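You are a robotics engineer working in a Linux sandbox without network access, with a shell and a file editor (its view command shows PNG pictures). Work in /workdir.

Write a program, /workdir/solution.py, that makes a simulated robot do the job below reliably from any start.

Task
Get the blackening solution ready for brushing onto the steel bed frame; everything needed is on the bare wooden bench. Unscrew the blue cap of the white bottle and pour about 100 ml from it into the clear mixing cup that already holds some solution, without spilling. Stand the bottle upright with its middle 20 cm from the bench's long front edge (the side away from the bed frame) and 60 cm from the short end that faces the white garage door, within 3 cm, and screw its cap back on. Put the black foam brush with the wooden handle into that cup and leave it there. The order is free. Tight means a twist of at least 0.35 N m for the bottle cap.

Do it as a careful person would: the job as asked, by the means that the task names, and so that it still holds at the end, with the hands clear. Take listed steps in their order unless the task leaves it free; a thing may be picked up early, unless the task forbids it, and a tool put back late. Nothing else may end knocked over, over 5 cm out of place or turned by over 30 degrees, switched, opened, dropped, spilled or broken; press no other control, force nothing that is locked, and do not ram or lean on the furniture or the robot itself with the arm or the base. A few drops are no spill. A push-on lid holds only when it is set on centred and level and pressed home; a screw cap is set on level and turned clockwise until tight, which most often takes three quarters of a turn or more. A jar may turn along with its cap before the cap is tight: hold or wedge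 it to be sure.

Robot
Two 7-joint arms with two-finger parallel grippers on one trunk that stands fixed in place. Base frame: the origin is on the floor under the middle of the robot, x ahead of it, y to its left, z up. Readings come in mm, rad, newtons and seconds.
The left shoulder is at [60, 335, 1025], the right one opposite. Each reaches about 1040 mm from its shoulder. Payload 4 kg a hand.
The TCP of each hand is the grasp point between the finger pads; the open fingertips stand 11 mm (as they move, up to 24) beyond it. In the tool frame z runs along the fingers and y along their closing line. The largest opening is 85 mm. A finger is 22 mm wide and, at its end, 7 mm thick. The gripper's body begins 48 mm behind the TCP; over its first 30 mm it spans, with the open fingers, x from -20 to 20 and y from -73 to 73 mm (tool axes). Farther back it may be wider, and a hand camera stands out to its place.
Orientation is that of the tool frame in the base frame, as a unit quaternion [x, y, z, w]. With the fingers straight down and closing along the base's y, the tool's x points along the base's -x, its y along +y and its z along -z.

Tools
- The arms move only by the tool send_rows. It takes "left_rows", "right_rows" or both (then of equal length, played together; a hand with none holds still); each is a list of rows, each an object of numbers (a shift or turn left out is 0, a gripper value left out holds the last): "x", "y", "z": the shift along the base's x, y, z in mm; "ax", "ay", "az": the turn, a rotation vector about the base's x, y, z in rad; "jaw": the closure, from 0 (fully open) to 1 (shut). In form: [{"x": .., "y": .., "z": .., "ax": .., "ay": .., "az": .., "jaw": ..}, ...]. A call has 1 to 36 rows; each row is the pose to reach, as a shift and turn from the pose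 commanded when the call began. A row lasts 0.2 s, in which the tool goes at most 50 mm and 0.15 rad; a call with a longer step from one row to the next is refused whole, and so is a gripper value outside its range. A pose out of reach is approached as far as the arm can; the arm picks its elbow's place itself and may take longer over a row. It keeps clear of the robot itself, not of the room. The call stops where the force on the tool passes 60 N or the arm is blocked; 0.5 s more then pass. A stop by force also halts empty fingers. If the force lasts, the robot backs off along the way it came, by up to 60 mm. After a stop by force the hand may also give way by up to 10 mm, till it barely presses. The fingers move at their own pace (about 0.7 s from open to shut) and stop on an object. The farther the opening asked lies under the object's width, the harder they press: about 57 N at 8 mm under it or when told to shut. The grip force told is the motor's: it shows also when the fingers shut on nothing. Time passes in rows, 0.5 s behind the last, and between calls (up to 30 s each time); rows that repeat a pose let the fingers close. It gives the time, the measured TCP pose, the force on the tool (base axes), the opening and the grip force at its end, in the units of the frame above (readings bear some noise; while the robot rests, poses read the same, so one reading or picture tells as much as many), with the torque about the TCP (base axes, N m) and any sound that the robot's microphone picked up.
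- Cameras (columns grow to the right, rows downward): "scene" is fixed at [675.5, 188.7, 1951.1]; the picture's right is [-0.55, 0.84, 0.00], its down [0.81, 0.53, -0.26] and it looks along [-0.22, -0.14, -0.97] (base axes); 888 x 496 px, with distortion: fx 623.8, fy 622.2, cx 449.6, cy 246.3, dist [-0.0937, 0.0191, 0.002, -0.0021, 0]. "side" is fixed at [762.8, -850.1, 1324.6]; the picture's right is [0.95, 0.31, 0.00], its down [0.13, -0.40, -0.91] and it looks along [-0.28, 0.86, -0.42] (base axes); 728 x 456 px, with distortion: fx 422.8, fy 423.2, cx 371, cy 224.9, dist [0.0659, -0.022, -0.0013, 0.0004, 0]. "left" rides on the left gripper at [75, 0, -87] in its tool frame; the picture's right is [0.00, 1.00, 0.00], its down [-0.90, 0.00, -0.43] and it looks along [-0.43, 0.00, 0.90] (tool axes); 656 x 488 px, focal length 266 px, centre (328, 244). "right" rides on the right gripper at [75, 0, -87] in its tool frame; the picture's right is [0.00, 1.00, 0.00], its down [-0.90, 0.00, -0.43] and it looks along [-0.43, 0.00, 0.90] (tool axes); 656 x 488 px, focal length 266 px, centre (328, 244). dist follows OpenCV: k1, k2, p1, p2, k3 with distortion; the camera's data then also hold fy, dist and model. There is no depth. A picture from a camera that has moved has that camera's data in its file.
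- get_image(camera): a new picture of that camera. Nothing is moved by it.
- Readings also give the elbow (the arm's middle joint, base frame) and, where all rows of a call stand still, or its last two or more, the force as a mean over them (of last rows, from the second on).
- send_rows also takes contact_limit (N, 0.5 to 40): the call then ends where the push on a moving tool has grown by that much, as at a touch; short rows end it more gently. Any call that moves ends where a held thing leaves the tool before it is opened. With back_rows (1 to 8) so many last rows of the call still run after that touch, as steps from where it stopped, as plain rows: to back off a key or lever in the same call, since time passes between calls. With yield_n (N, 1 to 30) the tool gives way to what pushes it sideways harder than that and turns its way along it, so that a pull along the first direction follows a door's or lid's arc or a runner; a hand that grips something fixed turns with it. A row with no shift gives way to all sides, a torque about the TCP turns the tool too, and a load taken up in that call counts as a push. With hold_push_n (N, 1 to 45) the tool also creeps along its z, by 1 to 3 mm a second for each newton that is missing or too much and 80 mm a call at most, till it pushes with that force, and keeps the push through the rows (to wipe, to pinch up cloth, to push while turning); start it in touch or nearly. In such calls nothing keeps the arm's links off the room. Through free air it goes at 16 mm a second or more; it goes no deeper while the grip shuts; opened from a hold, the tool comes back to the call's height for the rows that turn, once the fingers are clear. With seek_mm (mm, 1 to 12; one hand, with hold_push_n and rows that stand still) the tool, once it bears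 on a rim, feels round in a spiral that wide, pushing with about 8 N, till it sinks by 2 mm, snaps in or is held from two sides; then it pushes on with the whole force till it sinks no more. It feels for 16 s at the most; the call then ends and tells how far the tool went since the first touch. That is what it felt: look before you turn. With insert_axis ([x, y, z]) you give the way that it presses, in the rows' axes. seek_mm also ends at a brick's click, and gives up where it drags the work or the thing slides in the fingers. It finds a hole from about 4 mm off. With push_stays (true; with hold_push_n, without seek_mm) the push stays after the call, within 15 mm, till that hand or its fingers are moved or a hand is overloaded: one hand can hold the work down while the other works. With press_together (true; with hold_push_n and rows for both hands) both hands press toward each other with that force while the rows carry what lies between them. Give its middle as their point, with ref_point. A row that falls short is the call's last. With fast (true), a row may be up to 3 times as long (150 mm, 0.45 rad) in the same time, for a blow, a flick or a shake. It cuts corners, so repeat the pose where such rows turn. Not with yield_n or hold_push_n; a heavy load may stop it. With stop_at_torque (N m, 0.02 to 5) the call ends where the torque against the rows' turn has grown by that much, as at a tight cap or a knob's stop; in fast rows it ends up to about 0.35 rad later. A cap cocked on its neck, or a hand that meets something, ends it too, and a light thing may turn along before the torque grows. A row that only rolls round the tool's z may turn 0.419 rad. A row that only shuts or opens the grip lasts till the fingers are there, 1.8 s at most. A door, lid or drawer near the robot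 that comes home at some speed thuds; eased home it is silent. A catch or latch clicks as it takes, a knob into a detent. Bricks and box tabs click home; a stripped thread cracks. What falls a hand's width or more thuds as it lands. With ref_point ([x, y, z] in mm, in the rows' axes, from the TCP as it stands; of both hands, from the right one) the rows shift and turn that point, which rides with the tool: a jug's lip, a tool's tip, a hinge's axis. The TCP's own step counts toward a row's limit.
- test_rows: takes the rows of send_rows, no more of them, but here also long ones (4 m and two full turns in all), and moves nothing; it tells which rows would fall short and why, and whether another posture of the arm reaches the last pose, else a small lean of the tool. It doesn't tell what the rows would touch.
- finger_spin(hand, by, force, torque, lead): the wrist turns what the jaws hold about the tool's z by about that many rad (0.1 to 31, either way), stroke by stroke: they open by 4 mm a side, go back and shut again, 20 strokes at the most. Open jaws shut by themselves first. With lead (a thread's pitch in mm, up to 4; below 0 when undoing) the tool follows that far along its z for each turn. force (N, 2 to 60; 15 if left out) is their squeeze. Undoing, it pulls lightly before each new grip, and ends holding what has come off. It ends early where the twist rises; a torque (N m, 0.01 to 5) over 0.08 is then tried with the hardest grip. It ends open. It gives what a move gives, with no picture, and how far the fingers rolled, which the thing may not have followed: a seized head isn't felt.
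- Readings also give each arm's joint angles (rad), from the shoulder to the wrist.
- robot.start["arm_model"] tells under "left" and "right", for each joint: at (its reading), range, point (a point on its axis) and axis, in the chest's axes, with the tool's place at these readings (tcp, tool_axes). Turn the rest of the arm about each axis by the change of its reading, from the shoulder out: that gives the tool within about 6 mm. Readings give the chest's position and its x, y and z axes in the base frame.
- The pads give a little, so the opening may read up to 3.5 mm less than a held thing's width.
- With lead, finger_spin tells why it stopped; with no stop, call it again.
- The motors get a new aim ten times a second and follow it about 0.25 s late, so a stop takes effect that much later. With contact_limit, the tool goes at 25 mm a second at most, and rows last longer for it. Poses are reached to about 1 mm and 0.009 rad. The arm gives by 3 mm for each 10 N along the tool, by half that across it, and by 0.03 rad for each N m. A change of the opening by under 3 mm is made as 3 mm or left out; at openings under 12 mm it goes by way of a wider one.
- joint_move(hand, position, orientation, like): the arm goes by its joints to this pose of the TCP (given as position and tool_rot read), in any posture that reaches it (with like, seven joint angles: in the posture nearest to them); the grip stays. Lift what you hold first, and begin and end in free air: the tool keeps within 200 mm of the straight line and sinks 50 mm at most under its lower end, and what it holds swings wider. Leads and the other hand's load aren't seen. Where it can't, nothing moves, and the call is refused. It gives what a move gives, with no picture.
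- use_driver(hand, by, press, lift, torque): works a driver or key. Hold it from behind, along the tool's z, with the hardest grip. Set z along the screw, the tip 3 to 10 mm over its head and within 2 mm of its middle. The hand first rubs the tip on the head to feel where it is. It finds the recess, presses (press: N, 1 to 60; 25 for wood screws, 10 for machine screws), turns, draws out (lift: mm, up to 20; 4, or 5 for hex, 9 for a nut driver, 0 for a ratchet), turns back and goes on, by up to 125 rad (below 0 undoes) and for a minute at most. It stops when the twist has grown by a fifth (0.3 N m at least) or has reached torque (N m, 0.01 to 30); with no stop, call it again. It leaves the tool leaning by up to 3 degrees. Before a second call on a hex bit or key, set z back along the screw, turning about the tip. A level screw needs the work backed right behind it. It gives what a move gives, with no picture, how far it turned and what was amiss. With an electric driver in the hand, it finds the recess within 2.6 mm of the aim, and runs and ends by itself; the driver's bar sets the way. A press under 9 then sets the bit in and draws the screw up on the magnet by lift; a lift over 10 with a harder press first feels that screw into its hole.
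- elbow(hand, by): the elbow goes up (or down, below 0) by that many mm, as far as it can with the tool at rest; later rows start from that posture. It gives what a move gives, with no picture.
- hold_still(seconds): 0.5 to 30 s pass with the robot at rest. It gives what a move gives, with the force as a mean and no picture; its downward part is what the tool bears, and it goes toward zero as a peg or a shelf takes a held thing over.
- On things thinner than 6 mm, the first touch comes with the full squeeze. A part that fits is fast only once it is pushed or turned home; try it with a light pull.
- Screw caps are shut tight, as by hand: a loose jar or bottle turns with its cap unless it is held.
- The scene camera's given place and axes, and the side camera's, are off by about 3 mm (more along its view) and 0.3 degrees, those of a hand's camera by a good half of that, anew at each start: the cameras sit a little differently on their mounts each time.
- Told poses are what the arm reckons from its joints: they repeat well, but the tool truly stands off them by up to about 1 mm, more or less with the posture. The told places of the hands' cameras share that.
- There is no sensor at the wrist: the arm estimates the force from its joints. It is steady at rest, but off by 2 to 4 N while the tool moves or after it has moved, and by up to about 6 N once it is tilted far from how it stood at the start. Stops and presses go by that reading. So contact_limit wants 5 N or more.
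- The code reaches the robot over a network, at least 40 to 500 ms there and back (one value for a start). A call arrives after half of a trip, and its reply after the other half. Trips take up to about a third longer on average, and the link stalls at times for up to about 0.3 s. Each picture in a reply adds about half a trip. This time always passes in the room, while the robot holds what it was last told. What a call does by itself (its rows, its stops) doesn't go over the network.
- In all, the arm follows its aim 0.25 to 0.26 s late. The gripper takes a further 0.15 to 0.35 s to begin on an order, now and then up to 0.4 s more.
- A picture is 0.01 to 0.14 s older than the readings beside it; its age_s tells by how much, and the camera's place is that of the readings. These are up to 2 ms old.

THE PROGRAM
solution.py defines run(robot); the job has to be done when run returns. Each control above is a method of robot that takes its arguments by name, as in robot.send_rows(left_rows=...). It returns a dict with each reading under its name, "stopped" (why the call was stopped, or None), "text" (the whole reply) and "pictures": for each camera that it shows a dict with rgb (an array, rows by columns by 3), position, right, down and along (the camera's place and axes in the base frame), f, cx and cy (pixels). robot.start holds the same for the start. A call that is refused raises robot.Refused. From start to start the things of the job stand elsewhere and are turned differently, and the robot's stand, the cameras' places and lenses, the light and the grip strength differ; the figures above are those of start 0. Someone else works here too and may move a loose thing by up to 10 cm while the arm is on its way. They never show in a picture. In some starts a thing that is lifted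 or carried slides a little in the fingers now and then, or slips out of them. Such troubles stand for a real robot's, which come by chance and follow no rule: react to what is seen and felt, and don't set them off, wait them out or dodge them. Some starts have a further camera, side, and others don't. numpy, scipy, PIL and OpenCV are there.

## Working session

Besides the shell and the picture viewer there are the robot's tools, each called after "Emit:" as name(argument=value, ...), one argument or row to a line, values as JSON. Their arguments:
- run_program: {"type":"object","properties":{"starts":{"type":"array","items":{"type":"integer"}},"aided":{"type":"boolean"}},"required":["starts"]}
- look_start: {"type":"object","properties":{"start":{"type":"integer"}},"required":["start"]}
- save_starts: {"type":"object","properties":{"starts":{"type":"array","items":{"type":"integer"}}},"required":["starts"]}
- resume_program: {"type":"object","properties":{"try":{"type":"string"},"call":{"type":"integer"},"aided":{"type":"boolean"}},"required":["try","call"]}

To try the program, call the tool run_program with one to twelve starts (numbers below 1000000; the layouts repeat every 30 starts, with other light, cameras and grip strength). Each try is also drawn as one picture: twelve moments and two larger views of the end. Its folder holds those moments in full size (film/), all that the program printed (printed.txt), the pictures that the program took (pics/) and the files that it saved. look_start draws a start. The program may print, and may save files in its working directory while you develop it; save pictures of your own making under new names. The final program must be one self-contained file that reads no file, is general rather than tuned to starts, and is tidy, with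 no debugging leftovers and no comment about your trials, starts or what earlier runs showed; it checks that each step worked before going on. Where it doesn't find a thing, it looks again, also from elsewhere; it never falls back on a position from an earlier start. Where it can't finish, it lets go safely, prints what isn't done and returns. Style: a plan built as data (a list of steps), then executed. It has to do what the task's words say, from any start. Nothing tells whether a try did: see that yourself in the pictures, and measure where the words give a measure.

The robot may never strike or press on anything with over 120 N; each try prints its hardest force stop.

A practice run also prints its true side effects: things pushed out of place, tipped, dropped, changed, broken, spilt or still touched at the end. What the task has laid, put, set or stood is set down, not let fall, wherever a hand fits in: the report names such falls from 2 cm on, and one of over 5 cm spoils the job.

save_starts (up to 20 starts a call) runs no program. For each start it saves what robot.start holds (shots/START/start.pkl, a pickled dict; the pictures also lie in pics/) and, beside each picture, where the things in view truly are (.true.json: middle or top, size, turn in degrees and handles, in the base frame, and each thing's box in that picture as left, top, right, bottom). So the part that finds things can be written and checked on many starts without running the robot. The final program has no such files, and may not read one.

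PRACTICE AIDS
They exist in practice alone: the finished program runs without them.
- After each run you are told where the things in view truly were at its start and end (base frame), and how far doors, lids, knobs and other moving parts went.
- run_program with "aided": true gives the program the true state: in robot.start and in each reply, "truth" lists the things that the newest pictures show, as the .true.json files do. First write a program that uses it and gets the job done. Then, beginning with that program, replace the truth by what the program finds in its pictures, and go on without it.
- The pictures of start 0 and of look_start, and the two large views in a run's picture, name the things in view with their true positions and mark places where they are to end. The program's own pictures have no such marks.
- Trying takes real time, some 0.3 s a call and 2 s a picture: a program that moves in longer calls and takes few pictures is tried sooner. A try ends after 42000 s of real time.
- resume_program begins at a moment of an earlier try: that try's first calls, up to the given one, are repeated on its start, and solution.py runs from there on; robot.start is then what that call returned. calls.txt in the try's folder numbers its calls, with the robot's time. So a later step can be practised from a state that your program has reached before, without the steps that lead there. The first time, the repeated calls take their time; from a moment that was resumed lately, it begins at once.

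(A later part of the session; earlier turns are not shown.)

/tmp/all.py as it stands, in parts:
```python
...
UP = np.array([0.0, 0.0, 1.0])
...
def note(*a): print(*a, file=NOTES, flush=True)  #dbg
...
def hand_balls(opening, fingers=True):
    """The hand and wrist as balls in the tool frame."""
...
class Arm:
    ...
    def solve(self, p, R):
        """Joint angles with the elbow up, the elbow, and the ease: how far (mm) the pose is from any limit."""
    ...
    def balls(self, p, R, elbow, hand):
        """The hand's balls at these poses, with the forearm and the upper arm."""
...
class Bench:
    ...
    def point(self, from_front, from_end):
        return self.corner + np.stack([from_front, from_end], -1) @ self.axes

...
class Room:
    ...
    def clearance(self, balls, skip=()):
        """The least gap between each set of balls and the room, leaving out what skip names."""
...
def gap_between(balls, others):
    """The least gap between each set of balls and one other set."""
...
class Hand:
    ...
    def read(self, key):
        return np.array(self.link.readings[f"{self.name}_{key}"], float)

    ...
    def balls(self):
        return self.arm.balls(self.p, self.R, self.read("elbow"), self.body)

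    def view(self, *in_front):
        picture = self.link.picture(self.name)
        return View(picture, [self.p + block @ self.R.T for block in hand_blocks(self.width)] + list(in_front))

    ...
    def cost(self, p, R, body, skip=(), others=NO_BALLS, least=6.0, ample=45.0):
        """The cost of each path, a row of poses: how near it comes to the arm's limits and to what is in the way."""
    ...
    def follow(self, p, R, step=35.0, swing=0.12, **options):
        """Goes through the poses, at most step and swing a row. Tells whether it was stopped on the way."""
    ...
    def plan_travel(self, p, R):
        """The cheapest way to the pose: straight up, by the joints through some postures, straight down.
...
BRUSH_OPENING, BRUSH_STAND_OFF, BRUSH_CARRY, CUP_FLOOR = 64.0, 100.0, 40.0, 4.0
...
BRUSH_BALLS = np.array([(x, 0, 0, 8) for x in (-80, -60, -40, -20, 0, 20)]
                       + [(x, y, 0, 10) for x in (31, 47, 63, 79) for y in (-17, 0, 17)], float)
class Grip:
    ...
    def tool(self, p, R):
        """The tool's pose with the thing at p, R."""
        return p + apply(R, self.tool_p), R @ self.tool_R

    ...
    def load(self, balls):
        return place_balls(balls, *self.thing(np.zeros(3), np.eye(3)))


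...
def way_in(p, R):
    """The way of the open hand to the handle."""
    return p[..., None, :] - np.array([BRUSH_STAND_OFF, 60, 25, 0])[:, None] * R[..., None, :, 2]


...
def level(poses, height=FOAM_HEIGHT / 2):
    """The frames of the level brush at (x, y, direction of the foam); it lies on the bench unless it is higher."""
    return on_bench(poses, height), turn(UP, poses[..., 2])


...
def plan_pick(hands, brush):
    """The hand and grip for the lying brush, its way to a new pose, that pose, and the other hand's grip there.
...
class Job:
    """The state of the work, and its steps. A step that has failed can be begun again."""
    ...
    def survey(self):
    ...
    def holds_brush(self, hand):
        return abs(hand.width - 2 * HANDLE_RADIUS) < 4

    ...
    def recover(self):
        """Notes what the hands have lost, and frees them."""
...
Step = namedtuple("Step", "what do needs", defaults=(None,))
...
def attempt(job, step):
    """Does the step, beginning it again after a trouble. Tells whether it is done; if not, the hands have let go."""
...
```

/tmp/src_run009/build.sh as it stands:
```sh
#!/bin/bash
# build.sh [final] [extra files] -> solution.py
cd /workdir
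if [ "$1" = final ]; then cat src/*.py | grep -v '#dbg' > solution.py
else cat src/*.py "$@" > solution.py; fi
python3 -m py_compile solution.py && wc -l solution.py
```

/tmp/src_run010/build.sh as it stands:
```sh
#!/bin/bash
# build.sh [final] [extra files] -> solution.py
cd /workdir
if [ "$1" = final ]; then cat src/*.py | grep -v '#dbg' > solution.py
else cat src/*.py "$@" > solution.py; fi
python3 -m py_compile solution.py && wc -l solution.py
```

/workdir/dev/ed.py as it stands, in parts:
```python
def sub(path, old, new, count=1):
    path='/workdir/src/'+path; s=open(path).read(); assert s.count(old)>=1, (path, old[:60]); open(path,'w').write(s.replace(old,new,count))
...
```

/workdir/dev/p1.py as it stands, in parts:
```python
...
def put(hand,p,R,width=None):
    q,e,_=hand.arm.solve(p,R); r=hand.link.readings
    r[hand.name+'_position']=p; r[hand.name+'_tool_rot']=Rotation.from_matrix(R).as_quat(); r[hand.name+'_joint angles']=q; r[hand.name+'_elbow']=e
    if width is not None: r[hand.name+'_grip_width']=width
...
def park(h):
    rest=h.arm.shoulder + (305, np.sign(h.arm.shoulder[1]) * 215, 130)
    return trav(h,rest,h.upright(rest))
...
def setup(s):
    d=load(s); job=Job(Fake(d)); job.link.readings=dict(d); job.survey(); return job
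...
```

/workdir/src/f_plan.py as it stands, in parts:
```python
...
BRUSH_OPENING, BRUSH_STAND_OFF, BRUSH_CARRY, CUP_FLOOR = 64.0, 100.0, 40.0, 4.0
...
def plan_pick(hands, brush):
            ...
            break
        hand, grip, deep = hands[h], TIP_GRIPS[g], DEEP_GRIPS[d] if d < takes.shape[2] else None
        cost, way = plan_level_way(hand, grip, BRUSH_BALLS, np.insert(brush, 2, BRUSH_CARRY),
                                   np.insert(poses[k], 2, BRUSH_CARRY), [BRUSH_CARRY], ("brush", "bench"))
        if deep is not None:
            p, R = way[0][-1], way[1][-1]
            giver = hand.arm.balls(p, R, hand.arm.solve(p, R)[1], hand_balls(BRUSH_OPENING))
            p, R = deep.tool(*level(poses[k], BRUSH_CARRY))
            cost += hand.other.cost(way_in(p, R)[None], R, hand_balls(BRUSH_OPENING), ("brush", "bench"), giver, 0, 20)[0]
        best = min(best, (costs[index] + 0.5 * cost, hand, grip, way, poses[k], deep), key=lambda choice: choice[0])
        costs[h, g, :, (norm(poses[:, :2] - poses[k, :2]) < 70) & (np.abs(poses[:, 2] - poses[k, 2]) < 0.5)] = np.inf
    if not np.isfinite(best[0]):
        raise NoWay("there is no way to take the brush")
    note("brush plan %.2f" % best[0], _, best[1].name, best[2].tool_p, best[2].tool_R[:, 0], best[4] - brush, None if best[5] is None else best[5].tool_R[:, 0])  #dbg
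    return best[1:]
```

```bash
cd /workdir && cat dev/lib.py dev/ed.py dev/p8.py dev/x_grip.py dev/c1.py dev/mont.py; cat runs/012_start25/notes.txt | head -60; ls runs/012_start25/pics | head -40
```

```text
import sys, glob, json, pickle, time; sys.path.insert(0,'/workdir')
_src=''.join(open(f).read() for f in sorted(glob.glob('/workdir/src/*.py')))
open('/tmp/all.py','w').write(_src)
exec(compile(_src,'/tmp/all.py','exec'))
from geo import load, pic
from tab import truth
np.set_printoptions(precision=2,suppress=True,linewidth=170)
def sub(path, old, new, count=1):
    path='/workdir/src/'+path; s=open(path).read(); assert s.count(old)>=1, (path, old[:60]); open(path,'w').write(s.replace(old,new,count))
def cut(path, a, b, new):
    path='/workdir/src/'+path; s=open(path).read(); i=s.index(a); j=s.index(b,i) if b else len(s); open(path,'w').write(s[:i]+new+s[j:])
from p1 import *
for s in map(int,sys.argv[1:]):
    job=setup(s); room=job.room; out=['%2d'%s]; park(job.left); park(job.right); room.bottle=room.bench.point(200.,600.); t=time.time()
    try: brush_chain(job,out)
    except Trouble as e: out+=['TROUBLE',str(e)]
    print(*out,'t%.0f'%(time.time()-t),flush=True)


def run(robot):
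    job = Job(robot)
    job.survey()
    job.left.park()
    room, hand = job.room, job.right
    grip = BRUSH_GRIPS[np.argmin(norm(BRUSH_GRIPS.tool_p - (-58, 0, 18.3)) + norm(BRUSH_GRIPS.tool_R[:, :, 0] - (-1, 0, 0)))]
    for k, opening in enumerate([6.5, 0, 6.5, 6.5, 0, 6.5, 6.5]):
        try:
            hand.park()
            job.locate("brush")
            costs = pick_costs(hand, BRUSH_GRIPS, room.brush) + BRUSH_GRIP_COSTS + np.abs(BRUSH_GRIPS.tool_p[:, 0] + 66) / 10 + 5 * (BRUSH_GRIPS.tool_R[:, 0, 0] < 0)
            grip = BRUSH_GRIPS[cheapest(costs, "pick")]
            p, R = grip.tool(*lying(room.brush))
            hand.grip(BRUSH_OPENING)
            hand.travel(p - BRUSH_STAND_OFF * R[:, 2], R)
            view, offsets = hand.view(), np.arange(-20, 21, 2.0)
            pose, value = find_near(lambda b: near_brush_score(view, b), room.brush, offsets, offsets, offsets[::2] / 130)
            p, R = grip.tool(*lying(pose))
            hand.go(p - np.array([65, 20])[:, None] * R[:, 2], R, step=15)
            if hand.touch(p, force=8, step=2.5):
                hand.go(hand.p + 1.5 * UP)
            hand.grip(opening)

            def log(what):
                hand.view()
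                note("X", k, opening, what, "t %.1f" % job.link.readings["clock"], hand.p, hand.width, hand.read("grasp_force"), grip.tool_p, grip.tool_R[:, 0])
            log("gripped")
            home = hand.p
            for j, off in enumerate([(0, 0, 45), (-30, 40, 70), (-30, -50, 70), (-30, 40, 70), (0, 0, 45)]):
                stopped = hand.follow([home + off], R, step=12)
                log("move %d %s" % (j, "LOST" if stopped else ""))
                if stopped or not job.holds_brush(hand):
                    break
            else:
                hand.touch(home + 2 * UP, force=8, step=5)
            hand.grip(BRUSH_OPENING)
            hand.go(hand.p + 80 * UP, step=25)
        except Trouble as trouble:
            note("TROUBLE", trouble)
from lib import *
import os
def toolpose(p):
    A=np.array([p['right'],p['down'],p['along']]); R=A.T@CAMERA_AXES; R=Rotation.from_matrix(R).as_matrix()
    return np.array(p['position'])-R@CAMERA_AT,R
def handview(f,width):
    P=pic(f); p,R=toolpose(P); return View(P,[p+b@R.T for b in hand_blocks(width)]),p,R
if __name__=='__main__':
    out=[]
    for f in sorted(glob.glob('/workdir/runs/00[789]*/pics/*_right.json')):
        f=f[:-5]; P=json.load(open(f+'.json')); p,R=toolpose(P)
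        if R[2,2]>-0.99: continue
        im=cv2.imread(f+'.png').astype(float)
        # fingers at width 33?
        a=im[300:306,322:334].mean((0,1)); fl=im[285:300,280:286].mean(); fr=im[285:300,370:376].mean()
        if a[0]>a[2]*1.08 and fl<130 and fr<130: out.append(f)
    json.dump(out,open('/workdir/dev/inhand.json','w')); print(len(out)); print(' '.join(x.split('runs/')[1].replace('/pics','').replace('_right','') for x in out))
import sys, cv2, numpy as np
def mont(files,out,cols=3,size=(656,488)):
    ims=[]
    for f in files:
        im=cv2.imread(f); s=min(size[0]/im.shape[1],size[1]/im.shape[0])
        im=cv2.resize(im,None,fx=s,fy=s,interpolation=cv2.INTER_AREA)
        c=np.zeros((size[1],size[0],3),np.uint8); c[:im.shape[0],:im.shape[1]]=im[:size[1],:size[0]]
        cv2.putText(c,f.split('/')[-1][:-4],(5,18),0,0.6,(0,255,255),2); ims.append(c)
    while len(ims)%cols: ims.append(np.zeros_like(ims[0]))
    cv2.imwrite(out,np.vstack([np.hstack(ims[i:i+cols]) for i in range(0,len(ims),cols)]))
if __name__=='__main__': mont(sys.argv[2:],'/workdir/pics/z.png',int(sys.argv[1]))
bench [506.17 498.02] -0.0044622181956809805
t 0 cup far [599.15 322.28] 0.66
t 0 bottle far [687.29 -26.13] 0.75
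t 0 brush far [ 670.26 -292.11    1.44] 0.87
left travel [ 365.17  544.99 1154.7 ] cost 0.26 0.0 0.0 1 [-0.61  0.14  0.    1.36 -0.    1.64  2.39]
right travel [ 365.03 -545.01 1154.7 ] cost 0.27 0.0 0.0 1 [-0.61  0.14 -0.    1.36 -0.    1.64  2.39]
t 11 brush far [ 670.28 -292.21    1.44] 0.87
right travel [ 663.96 -339.21  925.62] cost 0.27 0.0 0.0 1 [ 0.1   0.84 -0.    0.99  0.23  1.37  1.29]
X 0 6.5 gripped t 24.7 [ 661.  -360.2  828.1] 10.1 21.7 [-70.01   0.    20.19] [ 0.97  0.   -0.22]
X 0 6.5 move 0  t 26.7 [ 660.5 -360.4  873.9] 10.1 21.4 [-70.01   0.    20.19] [ 0.97  0.   -0.22]
X 0 6.5 move 1  t 28.8 [ 631.4 -319.4  898.6] 10.1 21.3 [-70.01   0.    20.19] [ 0.97  0.   -0.22]
X 0 6.5 move 2  t 31.5 [ 631.6 -411.1  897.7] 10.1 21.5 [-70.01   0.    20.19] [ 0.97  0.   -0.22]
X 0 6.5 move 3  t 34.3 [ 630.6 -320.1  897.9] 10.1 22.0 [-70.01   0.    20.19] [ 0.97  0.   -0.22]
right stopped: stopped in row 5 (right hand): the held thing left the tool; the commanded pose is now the measured one [ 656.3 -355.   876.3] [ 0.6  0.8 -1. ]
X 0 6.5 move 4 LOST t 36.1 [ 656.3 -355.   876.3] 5.5 0.0 [-70.01   0.    20.19] [ 0.97  0.   -0.22]
right travel [ 365.03 -545.01 1154.7 ] cost 0.22 0.0 0.0 1 [-0.61  0.14 -0.    1.36 -0.    1.64  1.31]
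t 43 brush far [ 648.95 -285.82    1.43] 0.88
MOVED brush [ 670.26 -292.11    1.44] [ 648.95 -285.82    1.43]
right travel [ 642.26 -332.86  925.62] cost 0.23 0.0 0.0 1 [ 0.11  0.78 -0.    1.1   0.23  1.32  1.26]
X 1 0 gripped t 55.0 [ 639.8 -353.6  828.5] 10.1 66.0 [-70.01   0.    20.19] [ 0.97  0.   -0.22]
X 1 0 move 0  t 57.0 [ 640.3 -354.1  873.7] 10.1 65.8 [-70.01   0.    20.19] [ 0.97  0.   -0.22]
X 1 0 move 1  t 59.1 [ 609.2 -313.3  898.3] 10.1 65.8 [-70.01   0.    20.19] [ 0.97  0.   -0.22]
X 1 0 move 2  t 61.8 [ 610.1 -403.9  898.3] 10.1 65.6 [-70.01   0.    20.19] [ 0.97  0.   -0.22]
X 1 0 move 3  t 64.7 [ 610.2 -313.3  897.8] 10.1 65.6 [-70.01   0.    20.19] [ 0.97  0.   -0.22]
X 1 0 move 4  t 66.8 [ 639.8 -353.7  873.8] 10.1 65.7 [-70.01   0.    20.19] [ 0.97  0.   -0.22]
right travel [ 365.03 -545.01 1154.7 ] cost 0.23 0.0 0.0 1 [-0.61  0.14 -0.    1.36 -0.    1.64  1.28]
t 76 brush far [ 648.7  -286.18    1.43] 0.88
right travel [ 642.26 -332.86  925.62] cost 0.23 0.0 0.0 1 [ 0.11  0.78 -0.    1.1   0.23  1.32  1.26]
X 2 6.5 gripped t 87.8 [ 638.7 -354.5  828.8] 10.1 42.2 [-70.01   0.    20.19] [ 0.97  0.   -0.22]
X 2 6.5 move 0  t 89.7 [ 638.8 -354.4  874.2] 10.1 42.3 [-70.01   0.    20.19] [ 0.97  0.   -0.22]
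X 2 6.5 move 1  t 91.8 [ 608.3 -314.6  899.2] 10.1 42.1 [-70.01   0.    20.19] [ 0.97  0.   -0.22]
X 2 6.5 move 2  t 94.6 [ 609.1 -405.1  898. ] 3.6 1.6 [-70.01   0.    20.19] [ 0.97  0.   -0.22]
right travel [ 365.03 -545.01 1154.7 ] cost 0.19 0.0 0.0 1 [-0.61  0.14 -0.    1.36 -0.    1.64  1.35]
t 101 brush far [ 618.35 -376.01    1.55] 0.86
MOVED brush [ 648.95 -285.82    1.43] [ 618.35 -376.01    1.55]
right travel [ 617.32 -423.51  925.62] cost 0.20 0.0 0.0 1 [-0.04  0.69 -0.    1.27  0.25  1.18  1.5 ]
X 3 6.5 gripped t 112.0 [ 619.3 -442.9  828.4] 10.1 18.4 [-70.01   0.    20.19] [ 0.97  0.   -0.22]
X 3 6.5 move 0  t 113.9 [ 619.1 -443.5  874.5] 10.1 18.0 [-70.01   0.    20.19] [ 0.97  0.   -0.22]
X 3 6.5 move 1  t 116.0 [ 589.1 -403.3  897.7] 10.1 18.6 [-70.01   0.    20.19] [ 0.97  0.   -0.22]
X 3 6.5 move 2  t 118.8 [ 589.6 -492.7  898.3] 10.1 18.0 [-70.01   0.    20.19] [ 0.97  0.   -0.22]
X 3 6.5 move 3  t 121.5 [ 589.3 -402.7  899. ] 10.1 18.1 [-70.01   0.    20.19] [ 0.97  0.   -0.22]
right stopped: stopped in row 5 (right hand): the held thing left the tool; the commanded pose is now the measured one [ 614.4 -437.2  875.8] [-0.1  0.3 -0.6]
X 3 6.5 move 4 LOST t 123.3 [ 614.4 -437.2  875.8] 6.1 0.0 [-70.01   0.    20.19] [ 0.97  0.   -0.22]
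right travel [ 365.03 -545.01 1154.7 ] cost 0.18 0.0 0.0 1 [-0.61  0.14 -0.    1.36 -0.    1.64  1.52]
t 130 brush far [ 600.52 -375.08    1.51] 0.83
MOVED brush [ 618.35 -376.01    1.55] [ 600.52 -375.08    1.51]
right travel [ 597.56 -422.5   925.62] cost 0.19 0.0 0.0 1 [-0.04  0.66 -0.    1.34  0.25  1.16  1.45]
X 4 0 gripped t 141.1 [ 597.7 -443.5  828.7] 10.1 65.3 [-70.01   0.    20.19] [ 0.97  0.   -0.22]
X 4 0 move 0  t 143.1 [ 598.2 -443.8  874.1] 10.1 66.1 [-70.01   0.    20.19] [ 0.97  0.   -0.22]
X 4 0 move 1  t 145.2 [ 566.8 -403.   898.3] 10.1 65.6 [-70.01   0.    20.19] [ 0.97  0.   -0.22]
X 4 0 move 2  t 148.1 [ 568.5 -494.   898.3] 10.1 65.7 [-70.01   0.    20.19] [ 0.97  0.   -0.22]
X 4 0 move 3  t 150.9 [ 567.2 -403.1  899. ] 10.1 65.7 [-70.01   0.    20.19] [ 0.97  0.   -0.22]
X 4 0 move 4  t 153.0 [ 597.8 -444.1  873.2] 10.1 65.5 [-70.01   0.    20.19] [ 0.97  0.   -0.22]
right travel [ 365.03 -545.01 1154.7 ] cost 0.19 0.0 0.0 1 [-0.61  0.14 -0.    1.36 -0.    1.64  1.45]
t 162 brush far [ 601.15 -375.3     1.5 ] 0.83
right travel [ 597.56 -422.5   925.62] cost 0.19 0.0 0.0 1 [-0.04  0.66 -0.    1.34  0.25  1.16  1.45]
X 5 6.5 gripped t 174.9 [ 596.4 -444.1  827.9] 10.1 36.8 [-70.01   0.    20.19] [ 0.97  0.   -0.22]
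X 5 6.5 move 0  t 176.8 [ 596.4 -443.6  873.2] 10.1 36.5 [-70.01   0.    20.19] [ 0.97  0.   -0.22]
X 5 6.5 move 1  t 178.9 [ 565.9 -404.1  897.9] 10.1 36.5 [-70.01   0.    20.19] [ 0.97  0.   -0.22]
X 5 6.5 move 2  t 181.7 [ 566.9 -494.8  897.4] 2.9 0.1 [-70.01   0.    20.19] [ 0.97  0.   -0.22]
000_left.json
000_left.png
000_right.json
000_right.png
000_scene.json
000_scene.png
000_side.json
000_side.png
001_scene.json
001_scene.png
002_left.json
002_left.png
003_right.json
003_right.png
007_scene.json
007_scene.png
011_right.json
011_right.png
016_right.json
016_right.png
018_right.json
018_right.png
020_right.json
020_right.png
023_right.json
023_right.png
025_right.json
025_right.png
027_right.json
027_right.png
032_scene.json
032_scene.png
035_right.json
035_right.png
040_right.json
040_right.png
043_right.json
043_right.png
045_right.json
045_right.png
```

```bash
cd /workdir && cat dev/p1.py; cat dev/p7.py; cd dev && time python3 p8.py 1 25 12 10 28 0 20; cat notes.txt | tail -12
```

```text
# offline planner test on saved starts
from lib import *
class Fake:
    class Refused(Exception): pass
    def __init__(s,d): s.start=d
    def get_image(s,camera): return {'pictures':s.start['pictures']}
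def put(hand,p,R,width=None):
    q,e,_=hand.arm.solve(p,R); r=hand.link.readings
    r[hand.name+'_position']=p; r[hand.name+'_tool_rot']=Rotation.from_matrix(R).as_quat(); r[hand.name+'_joint angles']=q; r[hand.name+'_elbow']=e
    if width is not None: r[hand.name+'_grip_width']=width
def trav(hand,p,R):
    c=hand.plan_travel(p,R); dq=np.abs(np.diff(np.vstack([hand.read('joint angles'),c[3]]),axis=0)).max(1).sum(); put(hand,p,R); return '%.1f(%d,%d,%.1f%s)'%(*c[:3],dq,'v'*(len(c[3])-1))
def park(h):
    rest=h.arm.shoulder + (305, np.sign(h.arm.shoulder[1]) * 215, 130)
    return trav(h,rest,h.upright(rest))
import lib; lib.note=lambda *a:None
def setup(s):
    d=load(s); job=Job(Fake(d)); job.link.readings=dict(d); job.survey(); return job
def hold(job): job.grip=SIDE_GRIP; job.left.load=SIDE_GRIP.load(BOTTLE_BALLS); job.room.bottle=None
def brush_chain(job,out):
    room=job.room
    for _ in range(3):
        lib.note=lambda *a:out.append(' '.join(map(str,a)))
        hand,grip,way,pose,deep=plan_pick(job.hands,room.brush); lib.note=lambda *a:None
        p,R=grip.tool(*level(room.brush)); job.link.readings[hand.name+'_grip_width']=64; out+=[trav(hand,way_in(p,R)[0],R)]
        put(hand,way[0][-1],way[1][-1],10); hand.load=grip.load(BRUSH_BALLS); room.brush=None
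        if deep is not None: break
        p,R=grip.tool(*level(pose)); hand.load=NO_BALLS; room.brush=pose; put(hand,way_in(p,R)[0],R,64); out+=['RELAY',park(hand)]
    else: raise Trouble('no handover')
    tk=hand.other; p,R=deep.tool(*level(pose,BRUSH_CARRY)); job.link.readings[tk.name+'_grip_width']=64; out+=['taker',trav(tk,way_in(p,R)[0],R)]
    put(tk,p,R,10); tk.load=deep.load(BRUSH_BALLS); hand.load=NO_BALLS; put(hand,way_in(hand.p,hand.R)[0],hand.R,64); out+=[park(hand)]
    c,yaw,lean=(v[0] for v in plan_dip(tk,deep[None])); out+=['dip %.1f %d %d'%(c,np.degrees(yaw),np.degrees(lean)),trav(tk,*dip_poses(deep,room.cup,yaw,lean,HIGH_CARRY))]
    tk.load=NO_BALLS; room.dipped=True; p,R=dip_poses(deep,room.cup,yaw,lean,0); put(tk,backing_away(p,R)[-1],R,64); out+=[park(tk)]
def chain(job,out):
    L,Rr=job.hands; room=job.room
    try:
        out+=[park(Rr)]; yaws,costs=side_costs(L,room.bottle); k=cheapest(costs+np.abs(yaws-rad(-35))/8,'take'); yaw=yaws[k]
        out+=['take %.0f %.1f'%(np.degrees(yaw),costs[k]),trav(L,*side_approach(room.bottle,yaw,STAND_OFF))]
        put(L,*side_approach(room.bottle,yaw,0.),68.5); hold(job); place=job.bottle_place()
        c=work_costs(L,Rr,place[None])[0]; out+=['here %.1f'%c]
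        if c>=0.9:
            place,(p,R)=plan_work_spot(L,Rr,job.grip,place); put(L,*side_approach(place[:2],place[3],0.)); out+=['->%d,%d,%d %.1f lift %d'%(*place[:2],np.degrees(place[3]),work_costs(L,Rr,place[None])[0],p[0,2]-883)]
        over=on_bench(place,CAP_TOP+CAP_LOOK); Rr.link.readings['right_grip_width']=52; out+=[trav(Rr,over,Rr.upright(over,0.54))]; Rr.load=CAP_BALLS; put(Rr,over,Rr.upright(over,0),33)
        xy=plan_cap_spot(Rr); out+=['cap %d,%d'%tuple(xy),trav(Rr,on_bench(xy,75),Rr.upright(on_bench(xy,75)))]; Rr.load=NO_BALLS; room.cap=xy; put(Rr,on_bench(xy,107),Rr.R,52)
        out+=[park(Rr)]
        lib.note=lambda *a:out.append(' '.join(map(str,a[:1])))
        yaw,side,way,watch=plan_pour(L,Rr,job.grip,job.bottle_place(),[]); lib.note=lambda *a:None
        put(L,way[0][-1],way[1][-1]); eye=watch[0]+watch[1]@CAMERA_AT
        out+=['eye %d %d'%(norm(eye[:2]-room.cup),eye[2]-800),trav(Rr,*watch),park(Rr)]
        place,(p,R)=plan_work_spot(L,Rr,job.grip,job.bottle_place()); put(L,*side_approach(place[:2],place[3],0.)); out+=['\n      ->%d,%d,%d %.1f'%(*place[:2],np.degrees(place[3]),work_costs(L,Rr,place[None])[0])]
        over=on_bench(xy,CAP_HEIGHT+2+CAP_LOOK); out+=[trav(Rr,over,Rr.upright(over,0.54))]; put(Rr,over,Rr.upright(over,-2.6),33); Rr.load=CAP_BALLS; room.cap=None
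        over=on_bench(place,CAP_TOP+CAP_LOOK); out+=[trav(Rr,over,Rr.upright(over,WRIST_END))]; Rr.load=NO_BALLS; out+=[park(Rr)]
        goal=room.bench.point(200.,600.); yaws,costs=side_costs(L,goal); ends=np.c_[np.tile(goal,(len(yaws),1)),0*yaws,yaws]
        e,(p,R)=best_carry(L,job.grip,place,ends,costs+np.abs(yaws-place[3])/8,'goal'); out+=['goal gap %d yaw %d lift %d'%(standing_gap(room,goal),np.degrees(e[3]),p[0,2]-883)]
        job.grip=None; L.load=NO_BALLS; room.bottle=goal; put(L,*side_approach(goal,e[3],STAND_OFF),85); out+=[park(L)]
        brush_chain(job,out)
    except Trouble as e: out+=['TROUBLE',str(e)]
    return out
if __name__=='__main__':
  for s in map(int,sys.argv[1:]):
    t=time.time(); job=setup(s); room=job.room; out=['%2d'%s]; T=truth(s)
    out+=['err b%.0f c%.0f br%.0f'%tuple(norm(np.array(T[n]['centre'][:2])-getattr(room,k)[:2]) for n,k in (('blackener bottle','bottle'),('mixing cup','cup'),('foam brush','brush')))]
    print(*chain(job,out),'t%.0f'%(time.time()-t),flush=True)
# planner on random layouts: p7.py seed count
from p1 import *
rnd=np.random.default_rng(int(sys.argv[1]))
for n in range(int(sys.argv[2])):
    s=int(rnd.integers(40)); job=setup(s); room=job.room; B=room.bench
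    while True:
        b=B.point(rnd.uniform(45,240),rnd.uniform(280,780)); c=B.point(rnd.uniform(55,235),rnd.uniform(90,520)); r=np.r_[B.point(rnd.uniform(60,245),rnd.uniform(520,1040)),rnd.uniform(-3.14,3.14)]
        g=B.point(200.,600.); pts=r[:2]+np.linspace(-87,87,8)[:,None]*heading(r[2])[:2]
        if norm(b-c)>115 and norm(pts-b).min()>70 and norm(pts-c).min()>85 and norm(c-g)>125 and norm(pts-g).min()>55 and B.measure(pts)[:,0].min()>8 and B.measure(pts)[:,0].max()<290: break
    room.bottle,room.cup,room.brush=b,c,r
    out=chain(job,[]); bad='TROUBLE' in out
    print('BAD' if bad else 'ok',s,'front %.0f'%B.corner[0],np.round(b),np.round(c),np.round(r,1),out[-1] if bad else '','| RELAY' if 'relay' in out else '',flush=True)
 1 brush plan 0.69 1 right [ 1.99  0.   20.19] [ 0.97  0.   -0.22] [11.94 25.45  0.  ] [0.62 0.   0.79] 0.4(0,0,2.6) taker inf(0,0,4.4) 0.3(50,0,0.8) dip 0.5 168 0 1.1(260,50,1.9v) 0.3(50,0,1.2) t2
25 brush plan 0.93 3 right [-0.    0.   18.35] [1. 0. 0.] [ -7.85 -10.52  -2.09] [0.37 0.   0.93] 0.3(0,0,1.0) taker 0.8(0,180,2.1) 0.2(0,0,0.7) dip 0.6 156 0 1.2(260,50,4.1v) 0.2(50,0,0.7) t2
12 brush plan 0.99 1 right [ 1.99  0.   20.19] [-0.97 -0.    0.22] [-7.22  7.41  2.09] [0.37 0.   0.93] 0.4(0,0,2.5) taker 0.9(0,180,3.3) 0.3(0,0,0.8) dip 0.6 168 0 1.4(260,50,2.7v) 0.2(50,0,0.7) t2
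10 brush plan 1.00 3 right [ 1.99  0.   20.19] [-0.97 -0.    0.22] [-3.51  2.81  2.44] [0.37 0.   0.93] 0.4(0,0,2.8) taker 0.8(0,180,2.7) 0.3(0,0,0.9) dip 0.6 192 0 1.2(110,50,3.8v) 0.3(50,0,0.9) t2
28 brush plan 0.78 1 right [ 1.99  0.   20.19] [ 0.97  0.   -0.22] [-83.98  -1.22   0.7 ] [0.62 0.   0.79] 0.6(0,0,4.4) taker 0.5(0,110,1.1) 0.3(0,0,0.7) dip 0.5 180 0 0.9(180,50,1.6v) 0.4(50,0,1.1) t1
 0 brush plan 0.73 1 right [ 1.99  0.   20.19] [ 0.97  0.   -0.22] [5.07 3.8  1.4 ] [0.62 0.   0.79] 0.6(0,0,4.7) taker 0.8(0,50,3.5v) 0.2(0,0,0.6) dip 0.5 192 0 1.2(50,50,3.6v) 0.3(50,0,1.2) t2
20 brush plan 0.64 1 right [ 1.99  0.   20.19] [ 0.97  0.   -0.22] [16.42  8.15 -0.35] [0.62 0.   0.79] 0.5(0,0,3.2) taker 0.9(0,110,3.7) 0.3(0,0,0.7) dip 0.5 192 0 1.1(110,50,3.4v) 0.3(50,0,1.3) t1
real	0m32.535s
user	0m32.233s
sys	0m0.618s
```

```bash
cd /workdir/dev && cat > p9.py <<'E'
from p1 import *
s=int(sys.argv[1])
job=setup(s); room=job.room; park(job.left); park(job.right); room.bottle=room.bench.point(200.,600.)
hand,grip,way,pose,deep=plan_pick(job.hands,room.brush)
print(room.brush,room.bottle,room.cup,pose)
put(hand,way[0][-1],way[1][-1],10); hand.load=grip.load(BRUSH_BALLS); room.brush=None
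tk=hand.other; p,R=deep.tool(*level(pose,BRUSH_CARRY)); job.link.readings[tk.name+'_grip_width']=64
p=way_in(p,R)[0]
print('from',tk.read('joint angles'),'to',tk.arm.solve(p,R))
others=np.vstack([tk.other.balls,tk.arm.stand])
for h in (0,50,110,180,260):
    q,e,ease=tk.arm.solve(p+h*UP,R); b=tk.arm.balls(p+h*UP,R,e,tk.body)
    print(h,q,ease,room.clearance(b),gap_between(b,others))
print(tk.plan_travel(p,R))
E
python3 p9.py 1
```

```text
[ 602.62 -278.69    6.13] [654.04   1.83] [603.91 362.37] [ 614.55 -253.25    6.13]
from [-0.61  0.14  0.    1.36 -0.    1.64  2.39] to (array([ 1.25,  0.86,  0.  ,  1.44,  1.26,  0.83, -2.01]), array([ 160.11,   28.05, 1300.28]), np.float64(156.87080548876366))
0 [ 1.25  0.86  0.    1.44  1.26  0.83 -2.01] 156.87080548876366 83.91649678117551 13.101898
50 [ 1.25  0.78  0.    1.4   1.17  0.87 -1.87] 169.3262556059578 133.9164967811755 3.3073273
110 [ 1.25  0.71  0.    1.33  1.07  0.93 -1.71] 166.70153540573978 193.9164967811755 -1.4171829
180 [ 1.25  0.64  0.    1.22  0.96  1.03 -1.52] 152.26119692740033 232.2369794187489 -12.859772
260 [ 1.25  0.61  0.    1.02  0.87  1.17 -1.32] 131.18992875979225 234.03380755830813 -27.251743
(np.float64(inf), np.float64(0.0), np.float64(0.0), array([[ 1.25,  0.86,  0.  ,  1.44,  1.26,  0.83, -2.01]]))
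```

```bash
cd /workdir/dev && python3 - <<'E'
from ed import *
sub('f_plan.py','''            cost += hand.other.cost(way_in(p, R)[None], R, hand_balls(BRUSH_OPENING), ("brush", "bench"), giver, 0, 20)[0]
''','''            for path, least, ample in ((way_in(p, R), 0, 20), (way_in(p, R)[:1], 22, 50)):
                cost += hand.other.cost(path[None], R, hand_balls(BRUSH_OPENING), ("brush", "bench"), giver, least, ample)[0]
''')
E
python3 p8.py 1 25 12; cat > x_hand.py <<'E'


def run(robot):
    job = Job(robot)
    job.survey()
    attempt(job, Step("take the brush", Job.take_brush))
    hand = job.brush_hold.hand
    home, R = hand.p, hand.R
    hand.view()
    for j, off in enumerate([(0, 0, 20), (-30, 40, 30), (-30, -50, 30), (0, 30, 10), (-20, -30, 30)] * 4 + [(0, 0, 0)]):
        stopped = hand.follow([home + off], R, step=10)
        hand.view()
        note("X move", j, "t %.1f" % job.link.readings["clock"], hand.p, hand.width, hand.read("grasp_force"), "LOST" if stopped else "")
        if stopped or not job.holds_brush(hand):
            job.recover()
            break
    attempt(job, Step("dip the brush", Job.dip_brush))
    note("t %.0f" % job.link.readings["clock"], "END")
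E
cd .. && src/build.sh dev/x_hand.py
```

```text
 1 brush plan 0.70 2 right [ 1.99  0.   20.19] [ 0.97  0.   -0.22] [11.94 25.45 -0.7 ] [0.62 0.   0.79] 0.4(0,0,2.6) taker 1.1(50,110,3.3) 0.2(0,0,0.7) dip 0.5 168 0 1.0(50,50,2.5v) 0.3(50,0,1.2) t1
25 brush plan 0.93 3 right [-0.    0.   18.35] [1. 0. 0.] [ -7.85 -10.52  -2.09] [0.37 0.   0.93] 0.3(0,0,1.0) taker 0.8(0,180,2.1) 0.2(0,0,0.7) dip 0.6 156 0 1.2(260,50,4.1v) 0.2(50,0,0.7) t2
12 brush plan 0.99 1 right [ 1.99  0.   20.19] [-0.97 -0.    0.22] [-7.22  7.41  2.09] [0.37 0.   0.93] 0.4(0,0,2.5) taker 0.9(0,180,3.3) 0.3(0,0,0.8) dip 0.6 168 0 1.4(260,50,2.7v) 0.2(50,0,0.7) t2
2129 solution.py
```

Emit:
run_program(
  starts=[25,12,10,28,0,20],
)

```text
start 25: the program ran to its end; ended at 145 s after 74 calls; force stops 0; side effects: none; picture: runs/013_start25/film.png
truly, at the start (base frame, mm): blackener bottle middle [688.0, -25.0, 884.0], turned 178.0 degrees; mixing cup middle [600.0, 321.0, 862.0], turned -172.0 degrees; bare bench top top [905.0, -165.0, 800.0], turned -90.0 degrees; foam brush middle [672.0, -290.0, 808.0], turned 82.0 degrees; bottle cap middle [688.0, -25.0, 963.0], turned 178.0 degrees
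truly, at the end (base frame, mm): blackener bottle middle [688.0, -25.0, 884.0], turned 178.0 degrees; mixing cup middle [600.0, 321.0, 862.0], turned -172.0 degrees; bare bench top top [905.0, -165.0, 800.0], turned -90.0 degrees; foam brush middle [596.0, 324.0, 898.0], turned -16.0 degrees

start 12: the program ran to its end; ended at 185 s after 98 calls; force stops 0; side effects: none; picture: runs/013_start12/film.png
truly, at the start (base frame, mm): blackener bottle middle [757.0, 12.0, 884.0], turned 86.0 degrees; mixing cup middle [695.0, 415.0, 862.0], turned -42.0 degrees; bare bench top top [955.0, -115.0, 800.0], turned -90.0 degrees; foam brush middle [683.0, -314.0, 808.0], turned 177.0 degrees; bottle cap middle [757.0, 12.0, 963.0], turned 86.0 degrees
truly, at the end (base frame, mm): blackener bottle middle [757.0, 12.0, 884.0], turned 86.0 degrees; mixing cup middle [695.0, 415.0, 862.0], turned -42.0 degrees; bare bench top top [955.0, -115.0, 800.0], turned -90.0 degrees; foam brush middle [674.0, 412.0, 889.0], turned 15.0 degrees
Trying to dip the brush: the other hand has missed the handle.

start 10: the program ran to its end; ended at 167 s after 84 calls; force stops 0; side effects: none; picture: runs/013_start10/film.png
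truly, at the start (base frame, mm): blackener bottle middle [696.0, -2.0, 884.0], turned 18.0 degrees; mixing cup middle [651.0, 238.0, 862.0], turned 132.0 degrees; bare bench top top [905.0, -115.0, 800.0], turned -90.0 degrees; foam brush middle [668.0, -248.0, 808.0], turned 170.0 degrees; bottle cap middle [696.0, -2.0, 963.0], turned 18.0 degrees
truly, at the end (base frame, mm): blackener bottle middle [696.0, -2.0, 884.0], turned 18.0 degrees; mixing cup middle [651.0, 238.0, 862.0], turned 132.0 degrees; bare bench top top [905.0, -115.0, 800.0], turned -90.0 degrees; foam brush middle [669.0, 242.0, 890.0], turned -166.0 degrees

start 28: the program ran to its end; ended at 169 s after 92 calls; force stops 0; side effects: none; picture: runs/013_start28/film.png
truly, at the start (base frame, mm): blackener bottle middle [683.0, 19.0, 884.0], turned 22.0 degrees; mixing cup middle [747.0, 160.0, 862.0], turned 93.0 degrees; bare bench top top [955.0, -65.0, 800.0], turned -90.0 degrees; foam brush middle [757.0, -254.0, 808.0], turned -115.0 degrees; bottle cap middle [683.0, 19.0, 963.0], turned 22.0 degrees
truly, at the end (base frame, mm): blackener bottle middle [683.0, 19.0, 884.0], turned 22.0 degrees; mixing cup middle [747.0, 160.0, 862.0], turned 93.0 degrees; bare bench top top [955.0, -65.0, 800.0], turned -90.0 degrees; foam brush middle [751.0, 154.0, 898.0], turned -46.0 degrees
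Trying to take the brush: the brush is not under the hand.

start 0: the program ran to its end; ended at 152 s after 66 calls; force stops 0; side effects: none; picture: runs/013_start0/film.png
truly, at the start (base frame, mm): blackener bottle middle [602.0, -19.0, 884.0], turned -2.0 degrees; mixing cup middle [563.0, 337.0, 862.0], turned -122.0 degrees; bare bench top top [855.0, -115.0, 800.0], turned -90.0 degrees; foam brush middle [607.0, -312.0, 808.0], turned -143.0 degrees; bottle cap middle [602.0, -19.0, 963.0], turned -2.0 degrees
truly, at the end (base frame, mm): blackener bottle middle [602.0, -19.0, 884.0], turned -2.0 degrees; mixing cup middle [563.0, 337.0, 862.0], turned -122.0 degrees; bare bench top top [855.0, -115.0, 800.0], turned -90.0 degrees; foam brush middle [580.0, 344.0, 890.0], turned -162.0 degrees

start 20: the program ran to its end; ended at 185 s after 99 calls; force stops 0; side effects: none; picture: runs/013_start20/film.png
truly, at the start (base frame, mm): blackener bottle middle [601.0, 88.0, 884.0], turned -129.0 degrees; mixing cup middle [560.0, 345.0, 862.0], turned 72.0 degrees; bare bench top top [905.0, -65.0, 800.0], turned -90.0 degrees; foam brush middle [608.0, -209.0, 808.0], turned -42.0 degrees; bottle cap middle [601.0, 88.0, 963.0], turned -129.0 degrees
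truly, at the end (base frame, mm): blackener bottle middle [601.0, 88.0, 884.0], turned -129.0 degrees; mixing cup middle [560.0, 345.0, 862.0], turned 72.0 degrees; bare bench top top [905.0, -65.0, 800.0], turned -90.0 degrees; foam brush middle [540.0, 344.0, 889.0], turned 8.0 degrees
```

```bash
cd /workdir && for s in 25 12 10; do echo "=== $s"; cut -c1-170 runs/013_start$s/notes.txt | tail -n +5; done
```

```text
=== 25
t 0 ===== take the brush
right travel [ 365.03 -545.01 1154.7 ] cost 0.27 0.0 0.0 1 [-0.61  0.14 -0.    1.36 -0.    1.64  2.39]
left travel [ 365.17  544.99 1154.7 ] cost 0.26 0.0 0.0 1 [-0.61  0.14  0.    1.36 -0.    1.64  2.39]
t 11 brush far [ 670.36 -292.08    1.44] 0.87
brush plan 0.93 3 right [-0.    0.   18.35] [1. 0. 0.] [ -7.78 -10.57  -2.09] [0.37 0.   0.93]
right travel [ 670.36 -292.08  926.35] cost 0.28 0.0 0.0 1 [ 0.06  0.82 -0.    1.   -0.    1.32  1.38]
brush near [ 671.56 -292.88    1.41] 0.73
handle [0.44 0.28 0.35] [ 670.6  -295.32    1.43] 0.37862538297552134
brush width 10.1 [ 672.1 -292.6  826.7]
left travel [ 540.24 -208.31  876.72] cost 1.19 0.0 180.0 1 [ 0.96  0.53  0.    1.79 -0.69 -0.45  0.52]
taken over 10.1 10.1 [-3.  -3.1 -0.8] [ 0.   1.5 -0.8]
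right travel [ 365.03 -545.01 1154.7 ] cost 0.25 0.0 0.0 1 [-0.61  0.14 -0.    1.36  0.    1.64 -0.5 ]
X move 0 t 56.1 [ 614.6 -264.4  859.8] 10.1 65.9 
left stopped: stopped in row 6 (left hand): the held thing left the tool; the commanded pose is now the measured one [ 590.8 -235.1  867.3] [-4.7 -0.4 -1.9]
X move 1 t 58.0 [ 590.8 -235.1  867.3] 0.0 53.1 LOST
t 61 ===== dip the brush
t 61 cup far [599.29 322.45] 0.66
left travel [ 365.17  544.99 1154.7 ] cost 0.78 180.0 0.0 1 [-0.61  0.14  0.    1.36 -0.    1.64  0.26]
t 71 brush far [ 636.77 -282.03    5.63] 0.84
brush plan 0.64 1 right [ 1.99  0.   20.19] [ 0.97  0.   -0.22] [ 25.81 -20.62  -0.35] [0.62 0.   0.79]
right travel [ 656.29 -296.82  925.62] cost 0.31 0.0 50.0 1 [-0.01  0.93 -0.    0.64 -0.14  1.76 -0.65]
brush near [ 640.93 -283.59    5.64] 0.52
handle [-0.23 -1.32  0.01] [ 646.41 -289.91    5.6 ] 0.2718481350487374
brush width 10.1 [ 642.3 -286.   828.5]
left travel [ 586.7  -183.88  900.91] cost 0.66 0.0 50.0 2 [ 0.66  0.69  0.    1.62  1.41 -0.27 -1.19]
taken over 10.1 10.1 [-3.8 -2.3 -0.2] [ 0.6  1.7 -1.5]
right travel [ 365.03 -545.01 1154.7 ] cost 0.28 0.0 0.0 1 [-0.61  0.14 -0.    1.36  0.    1.64 -0.92]
dip left 0.4888765979221157 2.9321531433504737 0.0
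left travel [ 599.09  322.3  1102.5 ] cost 1.11 50.0 50.0 2 [-0.09  0.1   0.    1.62 -0.26  0.8  -2.72]
joint_move refused [ 0.46  0.47 -0.11  1.6   1.46 -0.45 -2.22] [ 0.2   0.29 -0.04  1.61  0.59  0.16 -2.46]
posture off [ 0.16  0.29 -0.1   1.61  0.74  0.18 -2.61] [ 0.2   0.29 -0.04  1.61  0.59  0.16 -2.46]
t 125 bottle far [687.21 -26.14] 0.75
t 125 cup far [599.05 322.23] 0.68
bare at cup 0.00
t 130 bottle far [687.21 -26.14] 0.76
t 130 cup far [599.29 322.11] 0.71
bare at cup 0.00
dipped False [0.11 0.3  0.3 ] 9.7
left travel [ 365.17  544.99 1154.7 ] cost 0.27 50.0 0.0 1 [-0.61  0.14  0.    1.36  0.    1.64 -2.35]
t 145 bottle far [687.21 -26.14] 0.75
t 145 cup far [599.29 321.96] 0.64
dipped score 0.00
t 145 brush far [ 896.79 -244.13    2.05] 0.45
t 145 END
=== 12
t 0 ===== take the brush
right travel [ 365.03 -544.91 1154.9 ] cost 0.30 0.0 0.0 1 [-0.61  0.14 -0.    1.36 -0.    1.64  2.39]
left travel [ 365.17  545.09 1154.9 ] cost 0.24 0.0 0.0 1 [-0.61  0.14  0.    1.36 -0.    1.64  2.39]
t 11 brush far [ 682.38 -315.42    3.1 ] 0.89
brush plan 0.95 2 right [ 4.02  0.   20.63] [-0.89 -0.    0.45] [-7.07  7.6   1.75] [0.62 0.   0.79]
right travel [ 633.01 -313.28  917.74] cost 0.40 0.0 0.0 1 [ 0.05  0.48 -0.    1.8   0.11  0.4  -0.19]
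brush near [ 678.55 -314.02    3.08] 0.78
handle [-0.24  0.19 -0.03] [ 675.18 -315.58    3.11] 0.367780925586519
brush width 10.1 [ 674.8 -313.6  828.8]
left travel [ 656.69 -167.96  901.76] cost 0.56 0.0 110.0 1 [ 0.43  0.87  0.    1.01 -0.97  0.95  1.48]
taken over 9.5 10.1 [-1.3  0.3 -0.5] [2.3 0.7 0.2]
right travel [ 365.03 -544.91 1154.9 ] cost 0.28 0.0 0.0 1 [-0.61  0.14 -0.    1.36 -0.    1.64  1.66]
X move 0 t 55.9 [ 667.4 -246.   859.8] 9.5 50.4 
X move 1 t 58.1 [ 636.7 -206.3  871. ] 9.5 50.3 
X move 2 t 61.1 [ 637.1 -296.1  869.4] 3.9 45.9 
t 64 ===== dip the brush
t 64 cup far [689.95 414.74] 0.70
left travel [ 365.17  545.09 1154.9 ] cost 0.71 110.0 50.0 1 [-0.61  0.16  0.    1.17 -0.    1.81  1.49]
t 71 brush far [ 644.18 -318.48    4.85] 0.86
brush plan 0.61 1 right [ 1.99  0.   20.19] [ 0.97  0.   -0.22] [31.14 10.66  0.  ] [0.62 0.   0.79]
right travel [ 647.52 -342.73  925.62] cost 0.41 0.0 0.0 1 [-0.14  0.8  -0.    1.07 -0.22  1.34 -1.24]
brush near [ 644.34 -319.08    4.84] 0.52
handle [-0.09 -0.65 -0.19] [ 650.58 -329.04    4.81] 0.04957976331345778
brush width 10.1 [ 644.5 -321.7  828. ]
left travel [ 655.69 -167.73  900.78] cost 0.57 0.0 110.0 1 [ 0.43  0.86  0.    1.03 -0.97  0.94  1.48]
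taken over 0.0 10.1 [-0.7 -2.3 -0.2] [0.2 0.  1.1]
TROUBLE the other hand has missed the handle
t 106 ===== dip the brush
t 106 cup far [689.95 414.98] 0.69
left travel [ 365.17  545.09 1154.9 ] cost 0.91 260.0 0.0 1 [-0.61  0.14  0.    1.36 -0.    1.64  1.63]
right stopped: stopped in row 11 (right hand): the force on the tool changed by as much as was asked; the commanded pose now lies on the row's line, as far along as the t
right travel [ 365.03 -544.91 1154.9 ] cost 0.24 0.0 0.0 1 [-0.61  0.14 -0.    1.36  0.    1.64 -1.27]
t 123 brush far [ 682.4  -368.78    4.85] 0.88
MOVED brush [ 675.32 -307.82    4.85] [ 682.4  -368.78    4.85]
brush plan 0.57 1 right [ 1.99  0.   20.19] [ 0.97  0.   -0.22] [-7.21  5.96  0.  ] [0.62 0.   0.79]
right travel [ 685.79 -393.03  925.62] cost 0.24 0.0 0.0 1 [-0.2   0.93 -0.    0.79 -0.21  1.5  -1.2 ]
brush near [ 682.56 -370.74    4.84] 0.55
handle [0.69 0.62 0.11] [ 682.8  -369.95    4.86] 0.3083423126361366
brush width 10.1 [ 683.9 -372.5  828.3]
left travel [ 655.22 -223.48  900.73] cost 0.60 0.0 110.0 1 [ 0.51  0.93  0.    0.89 -0.92  0.92  1.36]
taken over 9.5 10.1 [-1.9 -0.8  0.9] [ 2.1 -0.8  0.8]
right travel [ 365.03 -544.91 1154.9 ] cost 0.23 0.0 0.0 1 [-0.61  0.14 -0.    1.36  0.    1.64 -1.2 ]
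dip left 0.506904741413411 3.5604716740684323 0.0
left travel [ 690.06  414.72 1102.5 ] cost 1.03 110.0 50.0 2 [-0.02  0.35  0.    1.3   0.31  0.89  2.62]
joint_move refused [ 0.59  1.15 -0.02  0.61 -0.85  0.88  1.24] [ 0.48  0.57  0.15  0.83 -0.21  1.12  2.28]
t 165 bottle far [754.42  12.39] 0.75
t 165 cup far [689.9  414.98] 0.71
bare at cup 0.00
t 170 bottle far [754.42  12.39] 0.75
t 170 cup far [689.44 414.69] 0.75
bare at cup 0.00
dipped False [ 1.14 -0.22  3.2 ] 9.5
left travel [ 365.17  545.09 1154.9 ] cost 0.29 50.0 0.0 1 [-0.61  0.14  0.    1.36 -0.    1.64  2.36]
t 185 bottle far [754.42  12.39] 0.75
t 185 cup far [690.44 414.98] 0.65
dipped score 0.08
t 185 brush far [ 899.45 -552.26    1.97] 0.39
t 185 END
=== 10
t 0 ===== take the brush
left travel [ 365.07  544.79 1154.6 ] cost 0.28 0.0 0.0 1 [-0.61  0.14  0.    1.36 -0.    1.64  2.39]
right travel [ 364.93 -545.21 1154.6 ] cost 0.21 0.0 0.0 1 [-0.61  0.14 -0.    1.36 -0.    1.64  2.39]
t 11 brush far [ 669.38 -249.97    2.97] 0.88
brush plan 1.00 4 right [ 1.99  0.   20.19] [-0.97 -0.    0.22] [-3.55  2.58  2.44] [0.37 0.   0.93]
right travel [ 645.27 -245.77  925.62] cost 0.43 0.0 0.0 1 [ 0.18  0.62 -0.    1.41  0.1   0.9  -0.41]
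brush near [ 665.97 -245.86    2.97] 0.83
handle [-0.51  0.52 -0.39] [ 663.73 -244.26    2.96] 0.45796719871367386
brush width 9.9 [ 663.5 -245.   828. ]
left travel [ 565.13 -128.88  877.18] cost 0.86 0.0 180.0 1 [ 0.64  0.45  0.    1.93  0.47 -0.47 -0.34]
taken over 9.9 9.9 [-0.6  3.4  1.3] [ 0.  -0.3  0.3]
right travel [ 364.93 -545.21 1154.6 ] cost 0.28 0.0 0.0 1 [-0.61  0.14 -0.    1.36 -0.    1.64  2.05]
X move 0 t 68.5 [ 625.  -199.7  859.6] 9.9 58.8 
X move 1 t 71.3 [ 596.  -159.6  869.4] 9.9 58.8 
X move 2 t 74.9 [ 595.5 -250.2  870.4] 9.9 58.8 
X move 3 t 78.2 [ 625.1 -169.   849.4] 9.9 58.9 
X move 4 t 81.2 [ 605.5 -229.7  870.7] 9.9 58.4 
X move 5 t 83.6 [ 625.2 -199.2  859.6] 9.9 58.1 
X move 6 t 86.3 [ 595.6 -159.4  870.5] 9.9 59.6 
X move 7 t 89.9 [ 594.6 -250.5  869.1] 9.9 59.4 
X move 8 t 93.4 [ 625.7 -169.1  850. ] 9.9 58.6 
X move 9 t 96.4 [ 606.1 -230.   870.5] 9.9 58.1 
X move 10 t 98.8 [ 625.1 -198.5  858.9] 9.9 58.8 
X move 11 t 101.5 [ 595.9 -159.9  870.8] 9.9 58.6 
X move 12 t 105.0 [ 594.4 -250.2  868.9] 9.9 58.8 
X move 13 t 108.4 [ 626.1 -169.1  850. ] 9.9 59.0 
X move 14 t 111.4 [ 605.1 -230.1  871. ] 9.9 58.4 
X move 15 t 113.8 [ 625.7 -199.2  859.2] 9.9 58.2 
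X move 16 t 116.6 [ 594.8 -159.   870.2] 9.9 58.3 
X move 17 t 120.1 [ 595.8 -250.3  869.7] 9.9 59.7 
X move 18 t 123.7 [ 625.4 -168.9  849.4] 9.9 58.2 
X move 19 t 126.8 [ 605.  -231.   871.1] 9.9 58.7 
X move 20 t 129.3 [ 625.9 -198.7  838.8] 9.9 58.8 
t 129 ===== dip the brush
t 129 cup far [655.38 238.42] 0.71
dip left 0.6357688067708731 3.351032163829113 0.0
left travel [ 655.31  238.35 1102.5 ] cost 1.18 50.0 110.0 2 [0.24 0.49 0.   0.74 0.16 1.56 2.72]
t 145 bottle far [698.49  -2.67] 0.75
t 145 cup far [654.58 238.59] 0.71
bare at cup 0.00
t 151 bottle far [698.49  -2.67] 0.75
t 151 cup far [655.04 237.97] 0.72
bare at cup 0.00
dipped False [-0.01  0.15  0.8 ] 9.9
left travel [ 365.07  544.79 1154.6 ] cost 0.31 50.0 0.0 1 [-0.61  0.14  0.    1.36 -0.    1.64  2.39]
t 166 bottle far [698.49  -2.67] 0.75
t 166 cup far [655.38 238.42] 0.70
dipped score 0.12
t 166 brush far [ 799.18 -635.08    1.27] 0.44
t 166 END
```

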